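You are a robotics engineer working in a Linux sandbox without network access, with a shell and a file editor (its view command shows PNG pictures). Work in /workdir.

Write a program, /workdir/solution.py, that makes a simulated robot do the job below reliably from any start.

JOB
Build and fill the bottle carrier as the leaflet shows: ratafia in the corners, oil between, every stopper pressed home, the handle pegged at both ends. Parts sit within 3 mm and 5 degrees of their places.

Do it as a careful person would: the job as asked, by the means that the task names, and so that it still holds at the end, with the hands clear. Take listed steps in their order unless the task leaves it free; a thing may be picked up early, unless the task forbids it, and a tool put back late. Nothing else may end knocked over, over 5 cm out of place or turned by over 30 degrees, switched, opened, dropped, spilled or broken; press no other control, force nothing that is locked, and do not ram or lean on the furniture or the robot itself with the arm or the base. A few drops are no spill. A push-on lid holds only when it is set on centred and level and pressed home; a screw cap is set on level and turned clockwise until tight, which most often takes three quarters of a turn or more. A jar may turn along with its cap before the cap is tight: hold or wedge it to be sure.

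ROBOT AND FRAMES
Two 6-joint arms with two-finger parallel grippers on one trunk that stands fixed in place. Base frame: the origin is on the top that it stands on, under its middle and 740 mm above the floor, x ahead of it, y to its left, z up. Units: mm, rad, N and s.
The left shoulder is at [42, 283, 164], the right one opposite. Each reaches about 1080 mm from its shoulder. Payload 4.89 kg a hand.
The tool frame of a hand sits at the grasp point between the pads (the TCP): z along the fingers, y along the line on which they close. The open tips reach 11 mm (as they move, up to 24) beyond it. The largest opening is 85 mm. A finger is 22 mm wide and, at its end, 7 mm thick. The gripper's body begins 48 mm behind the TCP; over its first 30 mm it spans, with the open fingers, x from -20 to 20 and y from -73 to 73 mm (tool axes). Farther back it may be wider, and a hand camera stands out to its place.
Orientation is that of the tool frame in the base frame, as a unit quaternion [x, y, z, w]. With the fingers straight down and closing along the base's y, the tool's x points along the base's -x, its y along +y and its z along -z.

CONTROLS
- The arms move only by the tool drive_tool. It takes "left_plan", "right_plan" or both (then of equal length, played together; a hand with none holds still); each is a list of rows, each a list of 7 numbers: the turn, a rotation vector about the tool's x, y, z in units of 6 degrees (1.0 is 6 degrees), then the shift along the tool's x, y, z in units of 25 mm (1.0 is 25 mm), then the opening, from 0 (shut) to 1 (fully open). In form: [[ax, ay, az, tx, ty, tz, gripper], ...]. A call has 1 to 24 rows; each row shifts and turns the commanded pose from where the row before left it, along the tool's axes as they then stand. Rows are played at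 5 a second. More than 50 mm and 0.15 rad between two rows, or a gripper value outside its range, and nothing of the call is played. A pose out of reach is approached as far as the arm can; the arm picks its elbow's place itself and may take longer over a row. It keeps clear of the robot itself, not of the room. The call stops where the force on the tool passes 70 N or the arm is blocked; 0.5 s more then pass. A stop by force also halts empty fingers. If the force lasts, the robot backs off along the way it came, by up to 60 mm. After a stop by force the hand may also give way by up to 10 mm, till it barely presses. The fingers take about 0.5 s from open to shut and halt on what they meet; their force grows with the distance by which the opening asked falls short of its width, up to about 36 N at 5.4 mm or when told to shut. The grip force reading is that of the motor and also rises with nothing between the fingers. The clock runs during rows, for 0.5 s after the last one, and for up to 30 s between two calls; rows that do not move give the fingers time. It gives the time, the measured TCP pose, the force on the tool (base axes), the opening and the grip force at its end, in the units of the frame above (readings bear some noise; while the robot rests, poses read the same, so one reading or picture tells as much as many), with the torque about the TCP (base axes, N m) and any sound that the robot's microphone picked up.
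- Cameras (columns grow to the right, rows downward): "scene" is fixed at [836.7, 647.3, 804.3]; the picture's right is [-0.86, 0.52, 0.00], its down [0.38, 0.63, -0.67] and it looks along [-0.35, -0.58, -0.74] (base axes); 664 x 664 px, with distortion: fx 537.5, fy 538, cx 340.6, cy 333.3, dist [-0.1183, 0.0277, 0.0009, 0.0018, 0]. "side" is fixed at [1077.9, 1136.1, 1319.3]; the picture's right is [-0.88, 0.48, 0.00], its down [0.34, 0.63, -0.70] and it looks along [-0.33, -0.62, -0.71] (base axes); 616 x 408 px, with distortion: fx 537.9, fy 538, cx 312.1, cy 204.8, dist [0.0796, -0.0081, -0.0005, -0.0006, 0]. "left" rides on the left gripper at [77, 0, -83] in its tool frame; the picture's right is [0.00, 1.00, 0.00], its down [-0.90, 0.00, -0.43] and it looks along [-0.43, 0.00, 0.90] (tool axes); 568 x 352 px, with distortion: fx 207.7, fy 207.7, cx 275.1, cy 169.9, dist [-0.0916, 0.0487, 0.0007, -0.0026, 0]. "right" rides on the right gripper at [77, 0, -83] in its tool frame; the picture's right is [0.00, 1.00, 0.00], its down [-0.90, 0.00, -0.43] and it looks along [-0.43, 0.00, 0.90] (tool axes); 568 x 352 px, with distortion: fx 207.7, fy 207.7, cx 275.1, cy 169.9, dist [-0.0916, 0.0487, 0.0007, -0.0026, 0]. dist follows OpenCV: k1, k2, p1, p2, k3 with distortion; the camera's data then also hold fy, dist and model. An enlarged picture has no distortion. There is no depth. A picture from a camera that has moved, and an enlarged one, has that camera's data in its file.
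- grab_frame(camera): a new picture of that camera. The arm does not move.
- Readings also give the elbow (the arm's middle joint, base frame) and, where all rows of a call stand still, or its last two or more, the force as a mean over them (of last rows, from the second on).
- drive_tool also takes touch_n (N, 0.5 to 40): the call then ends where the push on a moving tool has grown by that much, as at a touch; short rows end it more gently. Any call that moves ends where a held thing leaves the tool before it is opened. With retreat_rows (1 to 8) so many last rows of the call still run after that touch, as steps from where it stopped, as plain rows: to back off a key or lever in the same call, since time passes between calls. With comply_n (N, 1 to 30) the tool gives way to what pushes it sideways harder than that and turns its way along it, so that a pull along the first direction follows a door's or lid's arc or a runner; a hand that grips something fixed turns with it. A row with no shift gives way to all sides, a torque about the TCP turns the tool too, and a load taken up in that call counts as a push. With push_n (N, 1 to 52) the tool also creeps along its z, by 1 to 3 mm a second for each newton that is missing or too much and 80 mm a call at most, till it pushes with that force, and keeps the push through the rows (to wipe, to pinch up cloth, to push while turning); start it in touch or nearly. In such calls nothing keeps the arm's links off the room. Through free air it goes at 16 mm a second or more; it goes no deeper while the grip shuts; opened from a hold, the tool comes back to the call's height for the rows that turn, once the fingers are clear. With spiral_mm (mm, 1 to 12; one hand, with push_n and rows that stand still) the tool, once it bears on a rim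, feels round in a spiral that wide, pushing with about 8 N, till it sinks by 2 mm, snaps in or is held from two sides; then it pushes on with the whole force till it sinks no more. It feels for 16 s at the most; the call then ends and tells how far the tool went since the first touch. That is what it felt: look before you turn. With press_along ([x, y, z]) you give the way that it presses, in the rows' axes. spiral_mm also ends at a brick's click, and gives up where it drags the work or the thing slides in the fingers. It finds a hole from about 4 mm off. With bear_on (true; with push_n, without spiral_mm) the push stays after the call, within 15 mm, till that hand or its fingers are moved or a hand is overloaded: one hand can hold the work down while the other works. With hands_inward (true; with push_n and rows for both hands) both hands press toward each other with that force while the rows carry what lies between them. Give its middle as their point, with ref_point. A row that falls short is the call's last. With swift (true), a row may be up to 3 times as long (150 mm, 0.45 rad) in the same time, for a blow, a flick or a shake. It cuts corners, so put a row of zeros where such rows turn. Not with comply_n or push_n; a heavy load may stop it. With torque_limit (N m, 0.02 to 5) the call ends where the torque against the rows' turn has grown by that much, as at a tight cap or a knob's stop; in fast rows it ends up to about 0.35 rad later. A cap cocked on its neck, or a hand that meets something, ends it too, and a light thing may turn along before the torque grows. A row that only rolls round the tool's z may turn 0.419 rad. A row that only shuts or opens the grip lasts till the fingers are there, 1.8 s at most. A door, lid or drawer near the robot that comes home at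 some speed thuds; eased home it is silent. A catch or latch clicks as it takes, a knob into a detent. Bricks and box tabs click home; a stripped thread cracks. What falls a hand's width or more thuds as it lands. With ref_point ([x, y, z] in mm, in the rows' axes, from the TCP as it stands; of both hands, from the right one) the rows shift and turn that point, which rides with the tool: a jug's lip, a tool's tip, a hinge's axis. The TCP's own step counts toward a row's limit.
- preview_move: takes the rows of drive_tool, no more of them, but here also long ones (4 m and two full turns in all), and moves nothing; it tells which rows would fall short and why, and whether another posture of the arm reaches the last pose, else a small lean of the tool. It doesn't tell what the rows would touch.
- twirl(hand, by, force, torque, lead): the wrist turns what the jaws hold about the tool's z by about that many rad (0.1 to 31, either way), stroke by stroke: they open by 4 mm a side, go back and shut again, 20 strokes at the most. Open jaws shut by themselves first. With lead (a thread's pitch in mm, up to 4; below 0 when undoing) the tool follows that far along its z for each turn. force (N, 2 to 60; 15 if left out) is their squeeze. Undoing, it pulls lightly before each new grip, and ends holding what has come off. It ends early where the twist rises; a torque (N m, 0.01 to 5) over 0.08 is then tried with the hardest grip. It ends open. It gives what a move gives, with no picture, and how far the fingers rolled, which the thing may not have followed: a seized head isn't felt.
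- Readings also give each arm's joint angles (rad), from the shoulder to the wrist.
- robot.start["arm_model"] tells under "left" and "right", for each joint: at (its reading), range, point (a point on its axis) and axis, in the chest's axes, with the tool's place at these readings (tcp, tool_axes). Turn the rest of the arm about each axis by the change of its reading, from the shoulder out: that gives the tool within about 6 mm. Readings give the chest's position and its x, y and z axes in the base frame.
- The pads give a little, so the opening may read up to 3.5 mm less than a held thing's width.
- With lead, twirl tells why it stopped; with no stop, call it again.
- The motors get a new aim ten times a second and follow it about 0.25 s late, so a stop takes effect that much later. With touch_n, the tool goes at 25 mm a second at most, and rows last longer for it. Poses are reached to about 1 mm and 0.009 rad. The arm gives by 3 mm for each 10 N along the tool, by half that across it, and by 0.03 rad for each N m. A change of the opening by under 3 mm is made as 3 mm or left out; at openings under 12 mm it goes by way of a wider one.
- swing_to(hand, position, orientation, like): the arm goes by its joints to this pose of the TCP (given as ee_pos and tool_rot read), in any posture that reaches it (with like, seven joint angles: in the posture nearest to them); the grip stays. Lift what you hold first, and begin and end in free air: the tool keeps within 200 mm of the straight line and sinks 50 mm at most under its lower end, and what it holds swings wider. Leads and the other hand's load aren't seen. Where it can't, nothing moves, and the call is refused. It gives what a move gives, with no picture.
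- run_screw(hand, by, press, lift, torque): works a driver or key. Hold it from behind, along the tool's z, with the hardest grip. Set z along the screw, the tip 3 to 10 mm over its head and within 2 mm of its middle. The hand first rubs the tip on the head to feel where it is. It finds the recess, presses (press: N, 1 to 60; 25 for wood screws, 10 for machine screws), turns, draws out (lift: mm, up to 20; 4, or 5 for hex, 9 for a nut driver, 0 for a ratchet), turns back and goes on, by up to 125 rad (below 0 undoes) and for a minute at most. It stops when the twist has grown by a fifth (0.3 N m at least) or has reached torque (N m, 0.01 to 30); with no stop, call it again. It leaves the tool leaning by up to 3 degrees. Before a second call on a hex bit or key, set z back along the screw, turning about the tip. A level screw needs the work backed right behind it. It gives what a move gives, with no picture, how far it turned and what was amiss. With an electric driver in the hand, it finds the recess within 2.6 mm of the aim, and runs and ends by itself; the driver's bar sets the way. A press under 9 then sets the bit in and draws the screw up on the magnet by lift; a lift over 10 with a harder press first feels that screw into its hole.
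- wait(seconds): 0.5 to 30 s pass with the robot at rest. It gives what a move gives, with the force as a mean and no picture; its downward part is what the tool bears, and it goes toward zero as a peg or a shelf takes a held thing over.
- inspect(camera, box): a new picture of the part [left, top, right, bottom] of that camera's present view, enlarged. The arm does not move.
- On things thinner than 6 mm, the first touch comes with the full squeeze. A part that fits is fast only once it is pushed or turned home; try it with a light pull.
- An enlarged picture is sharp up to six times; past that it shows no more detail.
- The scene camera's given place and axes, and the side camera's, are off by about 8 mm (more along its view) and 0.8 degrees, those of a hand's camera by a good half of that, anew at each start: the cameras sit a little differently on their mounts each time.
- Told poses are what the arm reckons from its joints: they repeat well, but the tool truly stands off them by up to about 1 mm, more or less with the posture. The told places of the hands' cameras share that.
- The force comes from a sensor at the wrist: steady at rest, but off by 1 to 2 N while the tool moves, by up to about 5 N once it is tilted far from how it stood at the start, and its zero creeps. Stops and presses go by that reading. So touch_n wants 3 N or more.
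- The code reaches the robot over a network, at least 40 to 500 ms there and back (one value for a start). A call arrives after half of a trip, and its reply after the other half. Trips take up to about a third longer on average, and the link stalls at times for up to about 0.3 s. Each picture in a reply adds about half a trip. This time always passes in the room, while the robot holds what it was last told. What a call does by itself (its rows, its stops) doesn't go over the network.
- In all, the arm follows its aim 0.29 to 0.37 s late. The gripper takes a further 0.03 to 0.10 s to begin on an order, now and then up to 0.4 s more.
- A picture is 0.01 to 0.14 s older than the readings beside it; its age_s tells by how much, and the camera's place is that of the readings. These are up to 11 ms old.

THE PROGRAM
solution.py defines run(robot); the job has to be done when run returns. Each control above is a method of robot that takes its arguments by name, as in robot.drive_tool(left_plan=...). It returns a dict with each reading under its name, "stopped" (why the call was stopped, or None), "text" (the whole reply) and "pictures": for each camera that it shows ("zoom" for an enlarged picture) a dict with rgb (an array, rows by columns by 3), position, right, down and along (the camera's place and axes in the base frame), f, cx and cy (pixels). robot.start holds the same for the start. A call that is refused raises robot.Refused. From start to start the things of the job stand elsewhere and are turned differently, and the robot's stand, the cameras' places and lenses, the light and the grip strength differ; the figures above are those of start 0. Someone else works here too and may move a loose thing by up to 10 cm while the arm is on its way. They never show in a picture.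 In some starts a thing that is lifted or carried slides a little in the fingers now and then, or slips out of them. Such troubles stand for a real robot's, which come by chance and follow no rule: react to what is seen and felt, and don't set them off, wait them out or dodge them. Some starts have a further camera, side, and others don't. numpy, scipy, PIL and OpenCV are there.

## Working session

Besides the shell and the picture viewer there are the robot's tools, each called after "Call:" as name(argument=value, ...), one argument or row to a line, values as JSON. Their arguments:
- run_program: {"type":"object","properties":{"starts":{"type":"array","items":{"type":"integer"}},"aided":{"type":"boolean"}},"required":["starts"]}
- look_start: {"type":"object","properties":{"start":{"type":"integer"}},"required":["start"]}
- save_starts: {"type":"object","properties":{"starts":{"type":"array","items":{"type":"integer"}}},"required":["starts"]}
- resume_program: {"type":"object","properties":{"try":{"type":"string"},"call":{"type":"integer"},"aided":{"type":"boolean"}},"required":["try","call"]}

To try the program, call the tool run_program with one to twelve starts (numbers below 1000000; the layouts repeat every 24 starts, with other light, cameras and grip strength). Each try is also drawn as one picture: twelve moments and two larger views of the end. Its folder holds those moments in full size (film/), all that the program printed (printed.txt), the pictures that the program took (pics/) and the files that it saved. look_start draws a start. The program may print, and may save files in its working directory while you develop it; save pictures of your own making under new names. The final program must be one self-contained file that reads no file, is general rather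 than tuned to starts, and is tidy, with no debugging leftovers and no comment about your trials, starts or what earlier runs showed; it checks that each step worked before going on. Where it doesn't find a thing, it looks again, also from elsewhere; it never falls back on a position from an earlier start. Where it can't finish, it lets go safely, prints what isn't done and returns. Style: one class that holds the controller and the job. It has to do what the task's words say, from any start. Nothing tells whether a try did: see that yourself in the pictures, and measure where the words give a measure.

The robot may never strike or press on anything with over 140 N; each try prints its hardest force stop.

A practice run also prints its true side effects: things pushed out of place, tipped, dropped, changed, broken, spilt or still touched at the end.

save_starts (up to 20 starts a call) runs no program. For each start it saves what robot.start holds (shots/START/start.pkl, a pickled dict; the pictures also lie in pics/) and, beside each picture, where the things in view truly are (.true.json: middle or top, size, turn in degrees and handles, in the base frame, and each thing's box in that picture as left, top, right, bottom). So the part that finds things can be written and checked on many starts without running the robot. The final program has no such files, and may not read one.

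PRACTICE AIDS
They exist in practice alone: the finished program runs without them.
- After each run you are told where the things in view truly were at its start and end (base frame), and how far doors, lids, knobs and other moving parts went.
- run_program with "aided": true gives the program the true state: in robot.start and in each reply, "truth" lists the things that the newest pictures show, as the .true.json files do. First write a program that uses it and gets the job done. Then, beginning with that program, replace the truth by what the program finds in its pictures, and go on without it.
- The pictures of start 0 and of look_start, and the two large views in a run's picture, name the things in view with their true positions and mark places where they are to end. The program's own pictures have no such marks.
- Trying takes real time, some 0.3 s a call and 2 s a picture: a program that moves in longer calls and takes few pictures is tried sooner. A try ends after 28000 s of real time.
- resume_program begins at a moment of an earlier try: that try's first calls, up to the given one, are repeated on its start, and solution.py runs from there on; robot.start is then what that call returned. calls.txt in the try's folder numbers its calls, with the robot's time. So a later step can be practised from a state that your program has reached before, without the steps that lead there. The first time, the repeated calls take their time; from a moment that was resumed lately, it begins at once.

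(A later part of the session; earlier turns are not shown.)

```bash
cd /workdir; sed -n 300,600p dev/p6_*.py; cat dev/x_dev.py dev/mk.sh
```

```text
        def will_do(carrier, margin):
            return (all(open_end(carrier @ seat.pose, margin) for seat in self.seats[-2:])
                    and self.imagine(lambda: all(map(self.can_take, pegs)), carrier, 0))

        for pegs in (self.all_of("peg"), []):
            if will_do(self.carrier.pose, 5):
                return
            for margin in (14, 7):
                places = self.free_places(self.carrier, np.arange(-90, 91, 10) * DEG, margin - 1)
                if self.relocate(self.carrier, None, places, lambda pose: will_do(pose, margin)):
                    return
        raise Trouble("there is no room to work at the carrier's ends")

    def lay_ready(self, thing, seat):
        """Moves a peg or the handle to where a hand can take it for its seat; returns whether that could be done."""
        def handy(pose):
            return any(hold.ease > 12 for hold in self.holds([thing], HANDS, pose=pose)) and self.choose(seat, [thing], pose)

        grasps, filled = (PEG_PINCHES, -2) if thing.kind == "peg" else (None, -3)
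        places = islice(self.free_places(thing, np.arange(-180, 180, 30) * DEG, 25), 2500)
        return self.relocate(thing, grasps, places, lambda pose: self.imagine(lambda: handy(pose), self.carrier.pose, filled))

    def free_pegs(self):
        """Moves the pegs that no hand could get at once the carrier is full."""
        for peg, seat in zip(self.all_of("peg", "table"), self.seats[-2:]):
            if not self.imagine(lambda: self.can_take(peg), self.carrier.pose, -2):
                self.lay_ready(peg, seat)

    def bring_to_hand(self, seat):
        """Moves a part that no hand can take as it lies, or a bottle that stands in its way."""
        if seat.kind in ("peg", "handle") and any(self.lay_ready(thing, seat) for thing in self.suiting(seat)):
            return
        for thing in self.suiting(seat):
            for bottle in sorted(self.all_of("bottle", "table"), key=lambda b: apart(b.pose, thing.pose)):
                places, far = self.free_places(bottle, [0], 40), lambda pose: apart(pose, thing.pose) > 170
                if 0 < apart(bottle.pose, thing.pose) < 150 and self.relocate(bottle, None, places, far):
                    return
        raise Trouble(f"no {seat.kind} was found within reach")

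    # ------------------------------------------------------------ putting

    def watch(self, hand, points, normal, later):
        """Takes the free hand to where its camera sees the points best, facing along the normal.

        It stays clear of the working hand's later poses. Returns whether there was such a place.
        """
        free = self.other(hand)
        rival = [np.concatenate(column) for column in zip(*(self.rival(free, pose) for pose in [self.aim[hand]] + later))]
        gauge = self.gauge(free, OPEN, self.obstacles(), rival=rival)
        blocks = self.obstacles(skip=[self.carrier]) + placed(self.tool(hand), hand_blocks(self.width(hand)) + CAMERA_BODY)
        options = []
        for heading in np.arange(-180, 180, 15) * DEG:
            for lean, distance in ((30, 340), (15, 340), (0, 340), (30, 450), (12, 450), (-5, 450)):
                pose = self.facing(free, points.mean(axis=0), distance, heading, lean * DEG)
                if self.room(gauge, [pose]) > 15:
                    seen = 1 - hidden((pose @ self.mount[free])[:3, 3], points, blocks).mean()
                    square = min(abs(np.cos(heading) * normal[0] + np.sin(heading) * normal[1]), 0.8)
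                    effort = abs(self.posture(free, pose) - self.angles(free)).sum()
                    options.append((3 * seen + 2 * square + lean * DEG - distance / 500 - 0.06 * effort, pose))
        return any(self.go(free, pose, OPEN) for _, pose in sorted(options, key=lambda option: -option[0])[:6])

    def sight(self, hand, watched):
        """Measures the carrier and the part that hangs over it, with the free hand's camera too if it watches."""
        shape, held = SHAPES["carrier"], apply(self.tool(hand), self.carried(hand))
        self.measure(hand, self.carrier)
        views = [self.look(hand, held, 12)]
        if watched:
            view = self.look(self.other(hand), np.vstack([apply(self.carrier.pose, shape.skin), held[held[:, 2] < 150]]), 8)
            span = [3, 3, 2, 0.2 * DEG, 0.2 * DEG, 0.5 * DEG]
            seen = fit(shape, self.carrier.pose, [view], span, (0, 0, RIM), self.in_the_way(self.carrier))
            if seen.share > 0.4 and seen.count > 60:
                view.pose = self.carrier.pose @ inv(seen.pose) @ view.pose
                views.append(view)
        self.measure_grip(hand, views)

    def over(self, hand, target, way):
        """The tool's pose that holds the part that way (base axes) off its place in the carrier."""
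        return shift(*way) @ self.carrier.pose @ target @ inv(self.load[hand].grip)

    def short_of(self, hand, target, back=Z):
        """How far the held part still is from its place."""
        return back @ (self.tool(hand) @ self.load[hand].grip - self.carrier.pose @ target)[:3, 3]

    def slide_in(self, hand, target, back, depth, slack, offsets, tip=(0, 0, 0), spirals=0):
        """Moves the held part against the direction back until it bears on its seat; returns whether it does.

        Where it catches, it feels round in up to so many spirals; then it draws back and tries the next offset.
        """
        across = unit(np.cross(back, (self.carrier.pose @ target)[:3, 1]))
        short = lambda: self.short_of(hand, target, back)
        for first, second in offsets:
            goal = self.over(hand, target, back * (depth + 3) + across * first + np.cross(back, across) * second)
            self.move(hand, goal, pace=8)
            self.settle(hand, goal, 0.4, apply(self.load[hand].grip, tip), back)
            touched = self.feel(hand, -back * 8, 4, 1.5) and short() > depth - 3
            touched = touched or self.feel(hand, -back * (short() + 6), 6, min(4, depth / 8))
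            for _ in range(spirals):
                if short() >= slack:
                    self.spiral(hand, -back)
            if touched and -3.5 < short() < slack:
                return True
            self.move(hand, shift(*back * (depth + 7 - short())) @ self.aim[hand], pace=10)
            if not touched:
                break
        return False

    def approach(self, hand, seat, target):
        """Brings the held part to where it starts into its seat, after a look at the carrier from above the bottles."""
        way = HANDLING[seat.kind]
        off = lambda vector: self.over(hand, target, (self.carrier.pose @ seat.pose)[:3, :3] @ vector)
        self.travel(hand, off(way.lookout))
        if not np.allclose(way.lookout, way.entry):
            self.measure(hand, self.carrier)
            self.travel(hand, off(way.entry), touch_n=7)

    def put_board(self, hand, seat, target):
        """Slides a divider or the handle down into its grooves."""
        depth = RIM - seat.pose[2, 3]
        self.approach(hand, seat, target)
        ends = SHAPES[seat.kind].skin[SHAPES[seat.kind].skin[:, 2] < 40]
        place = self.carrier.pose @ target
        watched = self.watch(hand, apply(shift(z=depth + 10) @ place, ends), place[:3, 1], [self.over(hand, target, 0 * Z)])
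        self.sight(hand, watched)
        for offsets in OFFSETS:
            self.move(hand, self.over(hand, target, Z * (depth + 7)))
            self.sight(hand, watched)
            if self.slide_in(hand, target, Z, depth, 5, offsets[:2], spirals=2):
                return self.let_go(hand, "carrier", self.load[hand].grasp.thick + 12, Z * 70)
        raise Trouble(f"the {seat.kind} does not go in")

    def put_bottle(self, hand, seat, target):
        bottle = self.load[hand]
        for offsets in OFFSETS:
            self.approach(hand, seat, target)
            self.sight(hand, False)
            self.move(hand, self.over(hand, target, Z * (BOTTLE_HEIGHT + 8)))
            self.glide(hand, line(self.aim[hand], self.over(hand, target, Z * (RIM + 6)), 5), touch_n=6)
            if self.slide_in(hand, target, Z, RIM - FLOOR, 12, 2 * offsets[1:]):
                self.let_go(hand, "carrier", 38, Z * 70)
                return self.centre_bottle(hand, bottle, target)
        raise Trouble("the bottle does not go in")

    def find_mouth(self, bottle, view):
        mouth = fit(MOUTH, flat(*bottle.pose[:2, 3], 0, FLOOR), [view], [5, 5, 0, 0, 0, 0], blockers=self.in_the_way(bottle))
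        if mouth.share < 0.5 or mouth.count < 30:
            raise Trouble("the bottle's mouth was not seen")
        bottle.pose = mouth.pose

    def centre_bottle(self, hand, bottle, target):
        """Looks where a bottle has come to stand, and shifts it if that is not the middle of its cell."""
        for _ in range(2):
            self.measure(hand, self.carrier)
            self.find_mouth(bottle, self.look(hand, apply(bottle.pose, MOUTH.edges[:, :3]), 14))
            place = self.carrier.pose @ target
            if apart(bottle.pose, place) < 1.5:
                return
            bottle.pose = shift(*(bottle.pose - place)[:3, 3]) @ place
            self.grab(hand, bottle, bottle.grasp)
            self.settle(hand, self.over(hand, target, Z * 3), 0.4)
            self.feel(hand, -Z * 9, 4, 1.5)
            self.let_go(hand, "carrier", 38, Z * 70)

    def put_cork(self, hand, seat, target):
        """Sets a cork into its bottle's mouth."""
        bottle = self.bottle_under(seat)
        on_bottle = lambda: inv(self.carrier.pose) @ flat(*bottle.pose[:2, 3], yaw_of(self.carrier.pose @ target), seat.pose[2, 3])
        for offsets in OFFSETS:
            self.approach(hand, seat, on_bottle())
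            view = self.look(hand, np.vstack([apply(self.tool(hand), self.carried(hand)), bottle.pose[:3, 3] + Z * 95]), 14)
            self.measure_grip(hand, [view])
            self.find_mouth(bottle, view)
            if self.slide_in(hand, on_bottle(), Z, SHANK, 5, 1.5 * offsets):
                return self.let_go(hand, "carrier", 36, Z * 24)
        raise Trouble("the cork does not go in")

    def press_cork(self, seat):
        """Presses a cork home with shut fingers and feels how high it stands then."""
        cork, top = seat.part, seat.pose[2, 3] + CORK_HEIGHT
        hand, above = self.reach_over([*cork.pose[:2, 3], top + tip_reach(0) + 14])
        proud = lambda: self.tool(hand)[2, 3] - tip_reach(0) - top
        for force in (34, 40):
            if not self.feel(hand, -Z * 20, 4, 1.5) or not -2.5 < proud() < 9:
                raise Trouble("the cork is not where it was left")
            self.feel(hand, -Z * 22, force, 2)
            seat.pressed = abs(proud()) < (2.5 if self.read.get("heard") or force == 40 else 0.4)
            self.move(hand, shift(z=30 if seat.pressed else 0) @ above, pace=12)
            if seat.pressed:
                cork.pose = flat(*cork.pose[:2, 3], 0, seat.pose[2, 3])
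                return
        raise Trouble("a cork does not go home")

    def reach_over(self, point):
        """Brings the nearest hand that can get there to a point, fingers shut and down; returns the hand and its pose."""
        for hand in sorted(HANDS, key=lambda h: np.linalg.norm(self.tool(h)[:3, 3] - point)):
            self.make_way(hand)
            if self.jaws[hand]:
                self.set_jaws(hand, 0)
            for spin in (0, 60, -60, 120, -120, 180):
                pose = hand_pose(point, heading_of(self.aim[hand]) + spin * DEG)
                lowered = self.arm_room(hand, self.posture(hand, shift(z=-30) @ pose), pack(self.obstacles()), self.rival(hand))
                if lowered > 0 and self.go(hand, pose):
                    return hand, pose
        raise Trouble("no hand can get over the cork")

    def put_peg(self, hand, seat, target):
        """Pushes a peg through its socket and the handle's leg until its head meets the socket."""
        outward = lambda: -(self.carrier.pose @ target)[:3, 0]
        for offsets in OFFSETS:
            self.approach(hand, seat, target)
            place = self.carrier.pose @ target
            view = self.look(hand, np.vstack([apply(self.tool(hand), self.carried(hand)), apply(place, X * 9)]), 10)
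            self.measure_grip(hand, [view])
            hole = fit(HOLE, place, [view], [0, 3, 2.5, 0, 0, 0], blockers=self.in_the_way(self.carrier)[-2:])
            aimed = inv(self.carrier.pose) @ hole.pose if hole.share > 0.4 else target
            if self.slide_in(hand, aimed, outward(), PIN_TIP - 9, 1.5, 1.5 * offsets, X * PIN_TIP):
                return self.let_go(hand, "carrier", 30, outward() * 25 + Z * 10)
        raise Trouble("the peg does not go in")

    # ------------------------------------------------------------ the job

    def take_for(self, seat):
        """Gets a part for a seat into a hand; returns the hand and the way round in which the part is to go in."""
        for _ in range(6):
            for hand, thing in self.load.items():
                if thing and thing.kind == seat.kind:
                    hold = Bag(hand=hand, thing=thing, grasp=thing.grasp, grip=thing.grip, lifted=self.aim[hand])
                    target = self.best_target(hold, seat)[1]
                    if target is not None:
                        return hand, target
            self.put_back()
            if seat.kind == "bottle":
                self.free_pegs()
            hold = self.choose(seat, self.suiting(seat))
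            self.pick(hold) if hold else self.bring_to_hand(seat)
        raise Trouble(f"there is no way to bring the {seat.kind} to its place")

    def fill(self, seat):
        """Puts a part into a seat."""
        hand, target = self.take_for(seat)
        thing = self.load[hand]
        put = {"bottle": self.put_bottle, "cork": self.put_cork, "peg": self.put_peg}.get(seat.kind, self.put_board)
        try:
            put(hand, seat, target)
        finally:
            seat.part = thing if thing.where == "carrier" else None

    def lift_hands(self):
        """Takes both hands straight up, clear of the things on the table."""
        for hand in HANDS:
            self.attempt(lambda: self.rise(hand, 200 - self.present_gauge(hand).lowest(self.aim[hand])))

    def build(self):
        """Does what is still to do, in the leaflet's order."""
        if not self.all_of("bottle", "carrier"):
            self.make_room()
        for seat in self.seats:
            if seat.part is None:
                self.fill(seat)
            if seat.kind == "cork" and not seat.pressed:
                self.press_cork(seat)

    def undone(self):
        return [f"{seat.kind} not {'pressed home' if seat.part else 'in place'}" for seat in self.seats
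                if seat.part is None or (seat.kind == "cork" and not seat.pressed)]

    @staticmethod
    def attempt(*steps):
        """Runs steps until one meets trouble; returns whether none did."""
        try:
            for step in steps:
                step()
            return True
        except Trouble as trouble:
            print("Trouble:", trouble)
            return False

    def work(self):
        """Builds, and after any trouble looks at everything anew, for as long as that gets it further."""
        setbacks = []
        while not self.attempt(self.lift_hands, self.survey, self.build):
            setbacks.append(len(self.undone()))
            if setbacks.count(setbacks[-1]) == TRIES:
                break
            if setbacks.count(setbacks[-1]) > 1:
                self.attempt(self.lift_hands, self.put_back)
        self.attempt(self.lift_hands, self.put_back)
        self.attempt(self.lift_hands, *(lambda hand=hand: self.park(hand) for hand in HANDS))
        print("Not done: " + "; ".join(self.undone()) if self.undone() else "The carrier is built and filled.")


def run(robot):
    CarrierJob(robot).work()


# ================================================================ development logging
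import zlib as _zl, base64 as _b64, pickle as _pk, time as _tm, traceback as _tb, os as _os
_J = Bag(job=None, n=0, fits=[], views={}, checks={})
def _P(p): return '(%.1f %.1f %.1f|%.1f t%.1f)' % (*p[:3, 3], yaw_of(p) / DEG, tilt_of(p) / DEG)
def _F(v, n=1): return '[' + ' '.join('%.*f' % (n, x) for x in v) + ']'
_LOG = open('log.txt', 'w')
def _say(*a): print('%6.1f #%d' % (_J.job.read['t'], _J.n), *a, file=_LOG, flush=True)
_print = print
def print(*a, **k):
    if not k: _say('PRINT', *a)
    _print(*a, **k)
class _Robot:
    def __init__(s, r): s.r = r; s.start = r.start; s.Refused = r.Refused
    def __getattr__(s, k):
        def f(**kw):
            _J.n += 1
            return getattr(s.r, k)(**kw)
        return f
_fit = fit
def fit(part, guess, views, span, pivot=(0, 0, 0), blockers=(), budget=2500):
    r = _fit(part, guess, views, span, pivot, blockers, budget)
    if budget != 600 and part is not PADS and _J.job.carrier is not None:
        name = ([k for k in SHAPES if SHAPES[k] is part] + ['other'])[0]
        d = step_of(shift(*-np.array(pivot, float)) @ inv(guess) @ r.pose @ shift(*pivot))
        _say('  fit%d %s %s sh %.2f n %d d' % (len(_J.fits), name, [v.id for v in views], r.share, r.count), _F(d[:3]), _F(d[3:] / DEG), _P(r.pose))
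        _J.fits.append(dict(kind=name, guess=guess, pose=r.pose, span=span, pivot=pivot, blockers=list(blockers), views=[(v.id, v.pose) for v in views]))
    return r
def _wrap(name, before=None, after=None):
    old = getattr(CarrierJob, name)
    def new(s, *a, **k):
        try:
            if before: before(s, *a, **k)
        except Exception as e: _say('LOGERR', name, e)
        r = old(s, *a, **k)
        try:
            if after: after(s, r, *a, **k)
        except Exception as e: _say('LOGERR', name, e)
        return r
    setattr(CarrierJob, name, new)
def _snap(s, v, *a):
    v.id = len(_J.views)
    _J.views[v.id] = dict(jpg=cv2.imencode('.jpg', v.rgb, [1, 97])[1], f=v.f, centre=v.centre, hand=v.hand, tool=v.tool, blockers=list(v.blockers), mount=s.mount[v.hand], call=_J.n)
_wrap('snap', after=_snap)
_wrap('drive', after=lambda s, r, h, p, width=None, **o: (r or o or width is not None) and _say('  drive', h, o, 'w', width, '->', s.width(h), _P(s.tool(h)), 'F', _F(s.force(h)), (r or '').replace('the force on the tool changed by as much as was asked; the commanded pose now lies on the row', 'TOUCH')[:(34 if r and 'as much as' in r else 200)], ''))
_wrap('drive', after=lambda s, r, *a, **k: [_say('  EXTRA', k, s.read[k]) for k in s.read if k not in _KNOWN and not any(w in k for w in ('mean force', 'joints allow', 'stopped in row'))])
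_KNOWN = {'t', 'text', 'stopped', 'pictures', 'chest position', 'chest axes', 'truth'} | {h + '_' + k for h in HANDS for k in ('ee_pos', 'tool_rot', 'force', 'torque', 'width', 'grasp_force', 'joint angles', 'elbow')}
def _state(j): return _pk.dumps({k: ({h: {a: (np.zeros(b.shape, 'u1') if a == 'rgb' else b) for a, b in v[h].items()} for h in HANDS} if k == 'lens' else v) for k, v in vars(j).items() if k not in ('robot', 'skins', 'read', 'lift_hands', 'survey', 'work')})
def _check(s, *a): _J.checks[_J.n] = _zl.compress(_state(s)); _say('CHECK')
_wrap('fill', before=_check)
_wrap('make_room', before=_check)
_wrap('lift_hands', before=_check)
_wrap('pick', after=_check)
_wrap('drive', after=lambda s, r, h, *a, **k: getattr(_J, 'g', None) is not None and _J.e.append(_F(step_of(inv(s.tool(h)) @ _J.g)[:3], 1)))
_wrap('settle', before=lambda s, h, g, *a: vars(_J).update(n0=_J.n, g=g, e=[]), after=lambda s, r, h, g, *a: _say('  settle', ''.join(_J.e[:-1]), _F(step_of(inv(s.tool(h)) @ g)[:3], 2), _F(step_of(inv(s.tool(h)) @ g)[3:] / DEG, 2)))
_wrap('pick', before=lambda s, o: _say('PICK', o.hand, o.thing.kind, _P(o.thing.pose), 'heading %.0f tilt %.0f' % (heading_of(o.lifted) / DEG, tilt_of(o.lifted) / DEG), 'cpu %.0f' % _tm.process_time()))
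_wrap('spiral', after=lambda s, r, h, *a: _say('  SPIRAL', _P(s.tool(h)), [l for l in s.read['text'].split('\n') if not l.startswith(('left_', 'right_', 't:', 'chest'))]))
_wrap('set_down', before=lambda s, h, p: _say('SETDOWN', h, _P(p)))
_wrap('watch', after=lambda s, r, h, *a: _say('  watch', r, _P(s.tool(s.other(h)))))
_wrap('slide_in', after=lambda s, r, h, t, b, *a, **k: _say('  slide_in', r, 'short %.2f' % s.short_of(h, t, b)))
_wrap('take_stock', after=lambda s, r, *a: _say('STOCK', r, ' '.join(t.kind[:6] + _P(t.pose) for t in s.things if t.where == 'table' or t.kind in ('carrier', 'leaflet'))))
def run(robot):
    if '_RESUME' in globals():
        j = _J.job = CarrierJob.__new__(CarrierJob)
        vars(j).update(_pk.loads(_zl.decompress(_b64.b64decode(_RESUME[1]))), robot=_Robot(robot), skins={}, read=robot.start)
        _J.n = _RESUME[0]
        for old, new in zip(j.seats, seats()): old.pose = new.pose
        if '_patch' in globals(): _patch(j)
        _skip = {'lift_hands', 'survey'}
        for name in list(_skip):
            setattr(j, name, lambda name=name: delattr(j, name))
    else:
        j = _J.job = CarrierJob(_Robot(robot))
    try:
        j.work()
    except Exception:
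        _say(_tb.format_exc()); _print(_tb.format_exc()[-500:])
    _pk.dump(dict(checks=_J.checks, fits=_J.fits, views=_J.views, things=j.things, mount=j.mount, table=j.table, job={k: v for k, v in vars(j).items() if k not in ('robot', 'skins', 'lift_hands', 'survey', 'work', 'clear_part')}), open('dev.pkl', 'wb'))
cd /workdir; cat dev/p[1-7]_*.py $@ > solution.py; python3 -m py_compile solution.py && wc -l solution.py
```

```bash
cd /workdir; cat dev/lib.py dev/res.py; grep -E "PRINT|PICK|SETDOWN|STOCK|CHECK" runs/036_start87/log.txt | cut -c1-400 | tail -32
```

```text
import pickle,sys,time,glob,json
sys.path.insert(0,"/workdir/dev")
for _f in sorted(glob.glob('/workdir/dev/p[1-4]_*.py')): exec(compile(open(_f).read(),_f,'exec'))
_s=open('/workdir/dev/meas.py').read(); exec(_s[_s.index('from mont'):].replace('def edges(','def edges0(').replace('def ray(','def ray0('))
def draw(view,items,z=1,gamma=.8):
    im=cv2.resize((255*(view.rgb[:,:,::-1]/255.)**gamma).astype('u1'),None,fx=z,fy=z,interpolation=cv2.INTER_CUBIC)
    for it in items:
        part,pose=it[:2]; m=match(part,pose,view,2,it[2] if len(it)>2 else ())
        for p,f,o in zip(project(view,apply(pose,m.points)),m.found,m.offset):
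            cv2.circle(im,tuple(np.round((p+.5)*z-.5).astype(int).tolist()),1 if z>1.5 else 0,(0,255,0) if f and abs(o)<1.2 else (255,0,255),-1)
    return im
def P3(p): return '(%.1f %.1f %.1f | %.2f tilt %.2f)'%(*p[:3,3],yaw_of(p)/DEG,tilt_of(p)/DEG)
exec(compile(''.join(open(f).read() for f in sorted(glob.glob('/workdir/dev/p[5-7]_*.py'))),'p5','exec'))
def fake(s):
    return CarrierJob(Bag(start=start(s)))
def views_of(run,mounts=None,pre=''):
    out=[]
    for p in pickle.load(open(f'/workdir/runs/{run}/log.pkl','rb')):
        if not p['name'].startswith(pre): continue
        m=mounts[p['hand']] if mounts else CAMERA
        v=Bag(rgb=cv2.imdecode(p['png'],1),pose=p['tool']@m,f=p['f'],centre=p['centre'],blockers=placed(p['tool'],hand_blocks(max(p['width'],0))),slopes={},hand=p['hand'],tool=p['tool'],name=p['name'],width=p['width'])
        out.append(v)
    return out
from lay import things as truth_of
S8=[0,1,2,10,11,13,15,21]
def survey_views(s):
    M=pickle.load(open('/tmp/mounts.pkl','rb'))
    return views_of(f'008_start{s}',{h:M[s,h][0] for h in HANDS},'survey')

def dev(run):
    return pickle.load(open(glob.glob(f'/workdir/runs/{run}*/dev.pkl')[0],'rb'))
def dview(D,i,pose=None):
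    p=D['views'][i]
    return Bag(rgb=cv2.imdecode(p['jpg'],1),pose=p['tool']@D['mount'][p['hand']] if pose is None else pose,f=p['f'],centre=p['centre'],blockers=list(p['blockers']),slopes={},hand=p['hand'],tool=p['tool'],id=i)
def show(run,ks,cols=3,z=1,guess=False):
    D=dev(run); ims=[]
    for k in ks:
        f=D['fits'][k]
        for i,pose in f['views']:
            im=draw(dview(D,i,pose),[(SHAPES[f['kind']],f['guess' if guess else 'pose'],f['blockers'])],z); cv2.putText(im,f'fit{k} v{i}',(4,14),0,.5,(0,255,255)); ims.append(im)
    mont(ims,cols)

def restore(run):
    D=dev(run); j=CarrierJob.__new__(CarrierJob); vars(j).update(D['job']); j.skins={}; return j
def checkpoint(run,n):
    import zlib
    D=dev(run); j=CarrierJob.__new__(CarrierJob); vars(j).update(pickle.loads(zlib.decompress(D['checks'][n]))); j.skins={}
    j.read={}
    for h in HANDS:
        j.read.update({h+'_ee_pos':j.aim[h][:3,3],h+'_tool_rot':Rotation.from_matrix(j.aim[h][:3,:3]).as_quat(),h+'_width':j.jaws[h],h+'_joint angles':j.posture(h,j.aim[h])})
    return j
# usage: res.py RUN CALL [extra files]: builds solution.py that resumes from that checkpoint
import sys,glob,pickle,zlib,base64,os,numpy as np
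D=pickle.load(open(glob.glob(f'/workdir/runs/{sys.argv[1]}*/dev.pkl')[0],'rb')); n=int(sys.argv[2])
if n in D.get('checks',{}): z=D['checks'][n]
else:
    print('final state used; checks:',list(D.get('checks',{})))
    st={k:v for k,v in D['job'].items() if k!='read'}
    for h in st['lens']: st['lens'][h]['rgb']=np.zeros(st['lens'][h]['rgb'].shape,'u1')
    z=zlib.compress(pickle.dumps(st))
open('/tmp/x_res.py','w').write(f'_RESUME = ({n}, {base64.b64encode(z)!r})\n')
os.system('sh /workdir/dev/mk.sh dev/x_dev.py /tmp/x_res.py '+' '.join(sys.argv[3:]))
 502.3 #185 CHECK
 531.6 #200 CHECK
 531.6 #200 PICK right bottle (167.4 -138.8 0.0|0.0 t0.0) heading 30 tilt 0 cpu 107
 560.5 #210 CHECK
 593.4 #227 CHECK
 593.4 #227 PICK right bottle (20.2 -182.2 0.0|0.0 t0.0) heading 60 tilt 0 cpu 113
 614.0 #235 CHECK
 643.9 #250 CHECK
 643.9 #250 PICK left bottle (166.4 336.2 0.0|0.0 t0.0) heading -60 tilt 25 cpu 118
 670.0 #259 CHECK
 699.5 #273 CHECK
 699.5 #273 PRINT Trouble: no bottle was found within reach
 699.5 #273 CHECK
 770.0 #301 STOCK False leafle(392.6 123.2 0.0|-174.0 t0.0) carrie(215.0 -0.8 0.0|89.5 t0.0) handle(278.1 -397.9 12.0|164.0 t0.0) cork(315.0 -149.1 6.0|0.0 t0.0) cork(279.2 -238.8 6.0|0.0 t0.0) cork(296.4 -193.7 6.0|0.0 t0.0) cork(360.3 -166.5 6.0|0.0 t0.0) cork(341.4 -211.1 6.0|0.0 t0.0) cork(323.7 -256.5 6.0|0.0 t0.0) peg(87.3 -120.7 9.0|61.5 t0.0) peg(77.0 49.6 9.0|124.7 t0.0)
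 847.6 #327 STOCK False leafle(392.2 123.3 0.0|-174.0 t0.0) carrie(214.5 -1.2 0.0|89.6 t0.0) handle(278.0 -397.9 12.0|164.0 t0.0) cork(315.2 -148.5 6.0|0.0 t0.0) cork(360.9 -166.5 6.0|0.0 t0.0) cork(297.3 -192.6 6.0|0.0 t0.0) cork(323.8 -256.4 6.0|0.0 t0.0) cork(342.5 -211.7 6.0|0.0 t0.0) cork(279.8 -238.0 6.0|0.0 t0.0) peg(85.9 -120.3 9.0|59.8 t0.0) peg(77.3 48.9 9.0|127.1 t0.0)
 847.6 #327 CHECK
 847.6 #327 PRINT Trouble: no bottle was found within reach
 847.6 #327 CHECK
 847.6 #327 CHECK
 934.2 #353 STOCK False leafle(392.8 122.9 0.0|-174.1 t0.0) carrie(214.9 -1.1 0.0|89.6 t0.0) handle(278.2 -397.7 12.0|164.0 t0.0) cork(314.8 -148.9 6.0|0.0 t0.0) cork(360.2 -167.1 6.0|0.0 t0.0) cork(279.1 -238.8 6.0|0.0 t0.0) cork(323.0 -255.6 6.0|0.0 t0.0) cork(297.0 -193.8 6.0|0.0 t0.0) cork(342.6 -211.8 6.0|0.0 t0.0) peg(87.3 -121.1 9.0|61.1 t0.0) peg(76.8 49.3 9.0|125.5 t0.0)
1010.2 #379 STOCK False leafle(392.7 122.8 0.0|-174.0 t0.0) carrie(214.5 -1.0 0.0|89.6 t0.0) handle(278.0 -397.6 12.0|164.0 t0.0) cork(315.4 -148.7 6.0|0.0 t0.0) cork(360.2 -166.5 6.0|0.0 t0.0) cork(341.9 -211.2 6.0|0.0 t0.0) cork(297.0 -193.8 6.0|0.0 t0.0) cork(324.4 -254.9 6.0|0.0 t0.0) cork(278.9 -237.1 6.0|0.0 t0.0) peg(77.3 48.8 9.0|127.0 t0.0) peg(85.8 -120.2 9.0|60.4 t0.0)
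1010.2 #379 CHECK
1010.2 #379 PRINT Trouble: no bottle was found within reach
1010.2 #379 CHECK
1010.2 #379 CHECK
1098.7 #405 STOCK False leafle(392.5 123.7 0.0|-174.2 t0.0) carrie(215.0 -1.1 0.0|89.5 t0.0) handle(278.1 -397.8 12.0|164.1 t0.0) cork(314.9 -148.4 6.0|0.0 t0.0) cork(296.4 -194.1 6.0|0.0 t0.0) cork(360.7 -166.8 6.0|0.0 t0.0) cork(279.1 -238.8 6.0|0.0 t0.0) cork(340.7 -212.0 6.0|0.0 t0.0) cork(323.0 -255.7 6.0|0.0 t0.0) peg(87.1 -121.0 9.0|61.1 t0.0) peg(78.4 49.7 9.0|120.0 t0.0)
1176.1 #431 STOCK False leafle(391.9 123.9 0.0|-174.1 t0.0) carrie(214.5 -1.0 0.0|89.6 t0.0) handle(277.9 -397.7 12.0|164.0 t0.0) cork(315.1 -148.0 6.0|0.0 t0.0) cork(360.5 -166.7 6.0|0.0 t0.0) cork(342.0 -212.1 6.0|0.0 t0.0) cork(296.8 -194.1 6.0|0.0 t0.0) cork(279.2 -237.3 6.0|0.0 t0.0) cork(323.5 -256.3 6.0|0.0 t0.0) peg(86.0 -120.4 9.0|59.9 t0.0) peg(77.6 49.1 9.0|127.5 t0.0)
1176.1 #431 CHECK
1176.1 #431 PRINT Trouble: no bottle was found within reach
1176.1 #431 CHECK
1176.1 #431 CHECK
1176.1 #431 PRINT Not done: bottle not in place; cork not in place; cork not in place; cork not in place; cork not in place; cork not in place; cork not in place; handle not in place; peg not in place; peg not in place
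```

```bash
cd /workdir; cat dev/sim.py; cat /tmp/t4.py; ls runs/036_start87 runs/036_start87/film
```

```text
# offline kinematic dry run of the planning: python3 dev/sim.py [v] layouts...
exec(open('/workdir/dev/lib.py').read())
import copy,traceback
WORLDS=pickle.load(open('/workdir/dev/worlds.pkl','rb'))
def fit(part,guess,*a,**k): return Bag(pose=guess,share=1,count=100)
def why(j,hand,pose,width,skip=(),carried=None,rival=None,q=None):
    q=j.posture(hand,pose) if q is None else q
    if q is None: return 'no IK'
    out=[]; pts=apply(pose,j.hand_skin(width)); m,r=j.spheres(hand,q); L=slice(0,-6)
    for name,bl in [('post',POST),('walls',j.walls)]+[(t.kind,placed(t.pose,SHAPES[t.kind].blocks)) for t in j.things if t.where!='hand' and not any(t is s for s in skip)]:
        a,b=distance_to(bl,pts).min(),(distance_to(bl,m[L])-r[L]).min()
        c=99 if carried is None else distance_to(bl,apply(pose,carried)).min()
        if min(a,b,c)<6: out.append(f'{name} h{a:.0f} a{b:.0f} c{c:.0f}')
    if rival is not None:
        g=(np.linalg.norm(m[:,None]-rival[0],axis=2)-r[:,None]-rival[1]).min()-12
        if g<6: out.append(f'rival {g:.0f}')
    return f'q{q[0]:.2f}/{q[1]:.2f}/{q[6]:.1f} '+'; '.join(out)
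class Sim(CarrierJob):
    def __init__(s,n,verbose=False,jitter=None):
        st=start(n%24); CarrierJob.__init__(s,Bag(start=st)); s.read=dict(st); s.n=n; s.v=verbose
        w=copy.deepcopy(WORLDS[n%24]); vars(s).update(w); s.carrier=s.all_of('carrier')[0]; s.walls=walls(s.table[...,0].max(),abs(yaw_of(s.all_of('leaflet')[0].pose))<np.pi/2); s.first=True
        s.notes=[]; s.least=99; s.rows=0; s.target=None; s.checks=[]
    def say(s,*a):
        if s.v: print('   ',*a)
    def note(s,m): s.notes.append(m); s.say('NOTE',m)
    def drive(s,hand,poses,width=None,**o):
        k=len(s.clear_part(hand,poses))
        if k<len(poses): s.note(f'GUARD {hand} in {sys._getframe(2).f_code.co_name}/{sys._getframe(3).f_code.co_name} '+why(s,hand,poses[k],s.jaws[hand],rival=s.rival(hand)))
        s.jaws[hand]=s.jaws[hand] if width is None else width
        q=s.angles(hand); rv=s.rival(hand); bl=s.obstacles(); worst=(99,None,None)
        for p in poses:
            q2=follow(s.arms[hand],q,p)
            if q2 is None: s.note(f'UNREACHABLE {hand} {P3(p)} in {sys._getframe(2).f_code.co_name}/{sys._getframe(3).f_code.co_name}'); break
            q=q2; m,r=s.spheres(hand,q); s.rows+=1
            c=min((distance_to(bl,m[:-6])-r[:-6]).min(),(np.linalg.norm(m[:,None]-rv[0],axis=2)-r[:,None]-rv[1]).min())
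            if c<worst[0]: worst=(c,p,q)
            s.read.update({hand+'_ee_pos':p[:3,3],hand+'_tool_rot':Rotation.from_matrix(p[:3,:3]).as_quat(),hand+'_joint angles':q})
        if worst[0]<0: s.note(f'ARMHIT {hand} {worst[0]:.0f} in {sys._getframe(2).f_code.co_name}/{sys._getframe(3).f_code.co_name} '+why(s,hand,worst[1],s.jaws[hand],rival=rv,q=worst[2]))
        s.least=min(s.least,worst[0]); s.aim[hand]=poses[-1]
        t=s.load[hand] or s.target
        s.read[hand+'_width']=(s.target or t.grasp).thick if t and s.jaws[hand]==0 else s.jaws[hand]
    def feel(s,hand,way,force,pace=4):
        f=sys._getframe(1); name=f.f_code.co_name; L=f.f_locals; hit=False
        if name=='slide_in' and force==6: way=unit(way)*s.short_of(hand,L['target'],L['back']); hit=True
        if name=='set_down': way=unit(way)*(np.linalg.norm(way)-6); hit=True
        if name=='press_cork': way=Z*(L['top']+tip_reach(0)-s.tool(hand)[2,3]); hit=True
        s.drive(hand,line(s.aim[hand],shift(*way)@s.aim[hand],10)); return hit
    def look(s,*a,**k): return Bag(pose=np.eye(4))
    def measure(s,*a,**k): pass
    def measure_grip(s,*a,**k): pass
    def snap(s,*a): return Bag()
    def survey(s):
        if not s.first:
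            for h in HANDS: s.park(h)
            return
        s.first=False
        v=s.scan([(430, 265, h) for h in (120, 0, -120)] + [(440, 130, h) for h in (-179, -60, 60)])
        if len(v)<12: s.note('VIEWS %d'%len(v))
    def pick(s,hold):
        hand,thing,grasp=hold.hand,hold.thing,hold.grasp.pose
        s.say('PICK',hand,thing.kind,P3(thing.pose),'heading %.0f lean %.0f'%(heading_of(thing.pose@grasp)/DEG,tilt_of(grasp)/DEG),'cpu %.0f'%time.process_time())
        s.target=hold.grasp
        try: CarrierJob.pick(s,hold)
        finally: s.target=None
    def set_down(s,hand,pose):
        t=s.load[hand]; d=step_of(inv(t.pose)@pose); s.note(f'moved {t.kind} {np.linalg.norm(d[:2]):.0f}mm {d[5]/DEG:.0f}deg'); CarrierJob.set_down(s,hand,pose)
    def watch(s,*a):
        r=CarrierJob.watch(s,*a)
        if not r: s.note('NOWATCH '+s.load[a[0]].kind)
        return r
    def play(s):
        t=time.process_time(); err=''
        try: s.lift_hands(); s.survey(); s.build(); s.lift_hands(); s.survey()
        except Trouble as e:
            tb=traceback.extract_tb(e.__traceback__); err=f'FAIL {e} in '+'/'.join(f.name for f in tb[2:] )+f' seat {sum(x.part is not None for x in s.seats)}'
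            s.tb=e.__traceback__
            while s.tb.tb_next: s.tb=s.tb.tb_next
            s.loc=s.tb.tb_frame.f_locals
        print(s.n,err or 'ok','least %.0f rows %d cpu %.0f'%(s.least,s.rows,time.process_time()-t),s.notes,flush=True)
        return s
def _one(n): Sim(n,'v' in sys.argv).play()
if __name__=='__main__' and sys.argv[0].endswith('sim.py'):
    ns=[int(a) for a in sys.argv[1:] if a.isdigit()] or list(range(24))
    import multiprocessing as mp
    cv2.setNumThreads(1)
    with mp.Pool(2) as p: p.map(_one,ns,1)
exec(open('/workdir/dev/sim.py').read())
import multiprocessing as mp
def f(n):
    j=Sim(n).play(); L=getattr(j,'loc',{}); out=[]
    if not L: return
    pr=lambda *a: out.append(' '.join(map(str,a)))
    pr('==',n,'leaflet',P3(j.all_of('leaflet')[0].pose),'carrier',P3(j.carrier.pose))
    if 'goal' in L:
        h,g=L['hand'],L['goal']; c=j.carried(h); rv=j.rival(h)
        pr('  start',P3(j.aim[h]),why(j,h,j.aim[h],j.jaws[h],carried=c,rival=rv,q=j.angles(h)))
        pr('  goal ',P3(g),why(j,h,g,j.jaws[h],carried=c,rival=rv), 'other at',P3(j.aim[j.other(h)]))
    elif 'will_do' in L:
        for seat in j.seats[-2:]:
            place=j.carrier.pose@seat.pose; g=HANDLING['peg'].grasps[0].pose
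            for h in HANDS: pr('  peg',h,P3(place),[why(j,h,place@shift(-b,0,u)@g,30,[t for t in j.things if t.kind not in('leaflet','rack','tray','stand')]) for b,u in ((0,0),(36,0),(50,130))])
        for h in HANDS: pr('  holds',h,len(j.holds([j.carrier],[h])),[why(j,h,j.carrier.pose@g.pose,26,[j.carrier]) for g in HANDLING['carrier'].grasps])
    elif 'seat' in L:
        for t in j.suiting(L['seat']):
            for h in HANDS:
                H=j.holds([t],[h]); G=HANDLING[t.kind].grasps
                pr('  ',h,t.kind,P3(t.pose),'holds',len(H),'targets',[round(j.best_target(x,L['seat'])[0],0) for x in H[:3]],[why(j,h,shift(z=z)@t.pose@g.pose,g.opening,[t]) for g in G[:1] for z in (0,35)])
        if L['seat'].kind=='peg':
            place=j.carrier.pose@L['seat'].pose; g=HANDLING['peg'].grasps[0].pose
            for h in HANDS: pr('  peg',h,P3(place),[why(j,h,place@shift(-b,0,u)@g,26,[t]) for b,u in ((0,0),(36,0),(50,130))])
    print('\n'.join(out),flush=True)
cv2.setNumThreads(1)
with mp.Pool(2) as p: p.map(f,list(map(int,sys.argv[1:])),1)
runs/036_start87:
calls.txt
dev.pkl
film
film.png
log.txt
pics
printed.txt
solution.py

runs/036_start87/film:
00_0s.png
01_26s.png
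02_64s.png
03_127s.png
04_190s.png
05_274s.png
06_341s.png
07_487s.png
08_606s.png
09_757s.png
10_1063s.png
11_1176s.png
```

```bash
cd /workdir; grep -E "PRINT|PICK|SETDOWN|STOCK" runs/036_start87/log.txt | cut -c1-900 | head -20; cat runs/036_start87/printed.txt | tail -40 | cut -c1-300
```

```text
  67.0 #33 STOCK False leafle(392.8 124.8 0.0|-173.7 t0.0) carrie(189.9 -0.4 0.0|90.0 t0.0) handle(278.2 -397.9 12.0|164.0 t0.0) long d(330.6 217.3 12.0|107.5 t0.0) short (287.8 203.7 12.0|107.6 t0.0) short (245.2 190.2 12.0|107.7 t0.0) cork(314.7 -148.7 6.0|0.0 t0.0) cork(359.5 -167.3 6.0|0.0 t0.0) cork(278.6 -237.5 6.0|0.0 t0.0) cork(341.6 -211.9 6.0|0.0 t0.0) cork(297.9 -193.1 6.0|0.0 t0.0) cork(324.3 -254.9 6.0|0.0 t0.0) bottle(164.0 336.6 0.0|0.0 t0.0) bottle(167.8 -139.4 0.0|0.0 t0.0) bottle(142.2 -238.6 0.0|0.0 t0.0) bottle(141.0 146.3 0.0|0.0 t0.0) peg(87.0 -121.3 9.0|61.3 t0.0) peg(77.5 48.8 9.0|126.7 t0.0)
 157.8 #59 STOCK False leafle(393.7 123.4 0.0|-174.0 t0.0) carrie(189.9 -0.2 0.0|90.0 t0.0) handle(278.0 -397.9 12.0|164.0 t0.0) long d(330.7 217.2 12.0|107.8 t0.0) short (287.8 203.8 12.0|107.8 t0.0) short (245.1 190.2 12.0|107.6 t0.0) cork(316.2 -149.0 6.0|0.0 t0.0) cork(359.9 -166.8 6.0|0.0 t0.0) cork(278.8 -237.5 6.0|0.0 t0.0) cork(323.6 -256.6 6.0|0.0 t0.0) cork(296.7 -193.2 6.0|0.0 t0.0) cork(341.8 -211.3 6.0|0.0 t0.0) bottle(166.4 336.2 0.0|0.0 t0.0) bottle(167.4 -138.8 0.0|0.0 t0.0) bottle(20.2 -182.2 0.0|0.0 t0.0) bottle(141.9 -238.2 0.0|0.0 t0.0) bottle(140.6 145.9 0.0|0.0 t0.0) peg(86.0 -120.1 9.0|59.8 t0.0) peg(77.5 48.7 9.0|126.1 t0.0)
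 157.8 #59 PICK right carrier (189.9 -0.2 0.0|90.0 t0.0) heading 90 tilt 0 cpu 66
 205.4 #67 SETDOWN right (209.9 -0.2 0.0|90.0 t0.0)
 218.3 #73 PICK left long divider (330.7 217.2 12.0|107.8 t0.0) heading -72 tilt 0 cpu 69
 278.1 #98 PICK left short divider (287.8 203.8 12.0|107.8 t0.0) heading -72 tilt 0 cpu 76
 341.5 #127 PICK left short divider (245.1 190.2 12.0|107.6 t0.0) heading -72 tilt 0 cpu 83
 420.4 #154 PICK right bottle (141.9 -238.2 0.0|0.0 t0.0) heading -30 tilt 0 cpu 93
 475.6 #176 PICK left bottle (140.6 145.9 0.0|0.0 t0.0) heading -60 tilt 0 cpu 99
 531.6 #200 PICK right bottle (167.4 -138.8 0.0|0.0 t0.0) heading 30 tilt 0 cpu 107
 593.4 #227 PICK right bottle (20.2 -182.2 0.0|0.0 t0.0) heading 60 tilt 0 cpu 113
 643.9 #250 PICK left bottle (166.4 336.2 0.0|0.0 t0.0) heading -60 tilt 25 cpu 118
 699.5 #273 PRINT Trouble: no bottle was found within reach
 770.0 #301 STOCK False leafle(392.6 123.2 0.0|-174.0 t0.0) carrie(215.0 -0.8 0.0|89.5 t0.0) handle(278.1 -397.9 12.0|164.0 t0.0) cork(315.0 -149.1 6.0|0.0 t0.0) cork(279.2 -238.8 6.0|0.0 t0.0) cork(296.4 -193.7 6.0|0.0 t0.0) cork(360.3 -166.5 6.0|0.0 t0.0) cork(341.4 -211.1 6.0|0.0 t0.0) cork(323.7 -256.5 6.0|0.0 t0.0) peg(87.3 -120.7 9.0|61.5 t0.0) peg(77.0 49.6 9.0|124.7 t0.0)
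 847.6 #327 STOCK False leafle(392.2 123.3 0.0|-174.0 t0.0) carrie(214.5 -1.2 0.0|89.6 t0.0) handle(278.0 -397.9 12.0|164.0 t0.0) cork(315.2 -148.5 6.0|0.0 t0.0) cork(360.9 -166.5 6.0|0.0 t0.0) cork(297.3 -192.6 6.0|0.0 t0.0) cork(323.8 -256.4 6.0|0.0 t0.0) cork(342.5 -211.7 6.0|0.0 t0.0) cork(279.8 -238.0 6.0|0.0 t0.0) peg(85.9 -120.3 9.0|59.8 t0.0) peg(77.3 48.9 9.0|127.1 t0.0)
 847.6 #327 PRINT Trouble: no bottle was found within reach
 934.2 #353 STOCK False leafle(392.8 122.9 0.0|-174.1 t0.0) carrie(214.9 -1.1 0.0|89.6 t0.0) handle(278.2 -397.7 12.0|164.0 t0.0) cork(314.8 -148.9 6.0|0.0 t0.0) cork(360.2 -167.1 6.0|0.0 t0.0) cork(279.1 -238.8 6.0|0.0 t0.0) cork(323.0 -255.6 6.0|0.0 t0.0) cork(297.0 -193.8 6.0|0.0 t0.0) cork(342.6 -211.8 6.0|0.0 t0.0) peg(87.3 -121.1 9.0|61.1 t0.0) peg(76.8 49.3 9.0|125.5 t0.0)
1010.2 #379 STOCK False leafle(392.7 122.8 0.0|-174.0 t0.0) carrie(214.5 -1.0 0.0|89.6 t0.0) handle(278.0 -397.6 12.0|164.0 t0.0) cork(315.4 -148.7 6.0|0.0 t0.0) cork(360.2 -166.5 6.0|0.0 t0.0) cork(341.9 -211.2 6.0|0.0 t0.0) cork(297.0 -193.8 6.0|0.0 t0.0) cork(324.4 -254.9 6.0|0.0 t0.0) cork(278.9 -237.1 6.0|0.0 t0.0) peg(77.3 48.8 9.0|127.0 t0.0) peg(85.8 -120.2 9.0|60.4 t0.0)
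1010.2 #379 PRINT Trouble: no bottle was found within reach
1098.7 #405 STOCK False leafle(392.5 123.7 0.0|-174.2 t0.0) carrie(215.0 -1.1 0.0|89.5 t0.0) handle(278.1 -397.8 12.0|164.1 t0.0) cork(314.9 -148.4 6.0|0.0 t0.0) cork(296.4 -194.1 6.0|0.0 t0.0) cork(360.7 -166.8 6.0|0.0 t0.0) cork(279.1 -238.8 6.0|0.0 t0.0) cork(340.7 -212.0 6.0|0.0 t0.0) cork(323.0 -255.7 6.0|0.0 t0.0) peg(87.1 -121.0 9.0|61.1 t0.0) peg(78.4 49.7 9.0|120.0 t0.0)
Trouble: no bottle was found within reach
Trouble: no bottle was found within reach
Trouble: no bottle was found within reach
Trouble: no bottle was found within reach
Not done: bottle not in place; cork not in place; cork not in place; cork not in place; cork not in place; cork not in place; cork not in place; handle not in place; peg not in place; peg not in place
```

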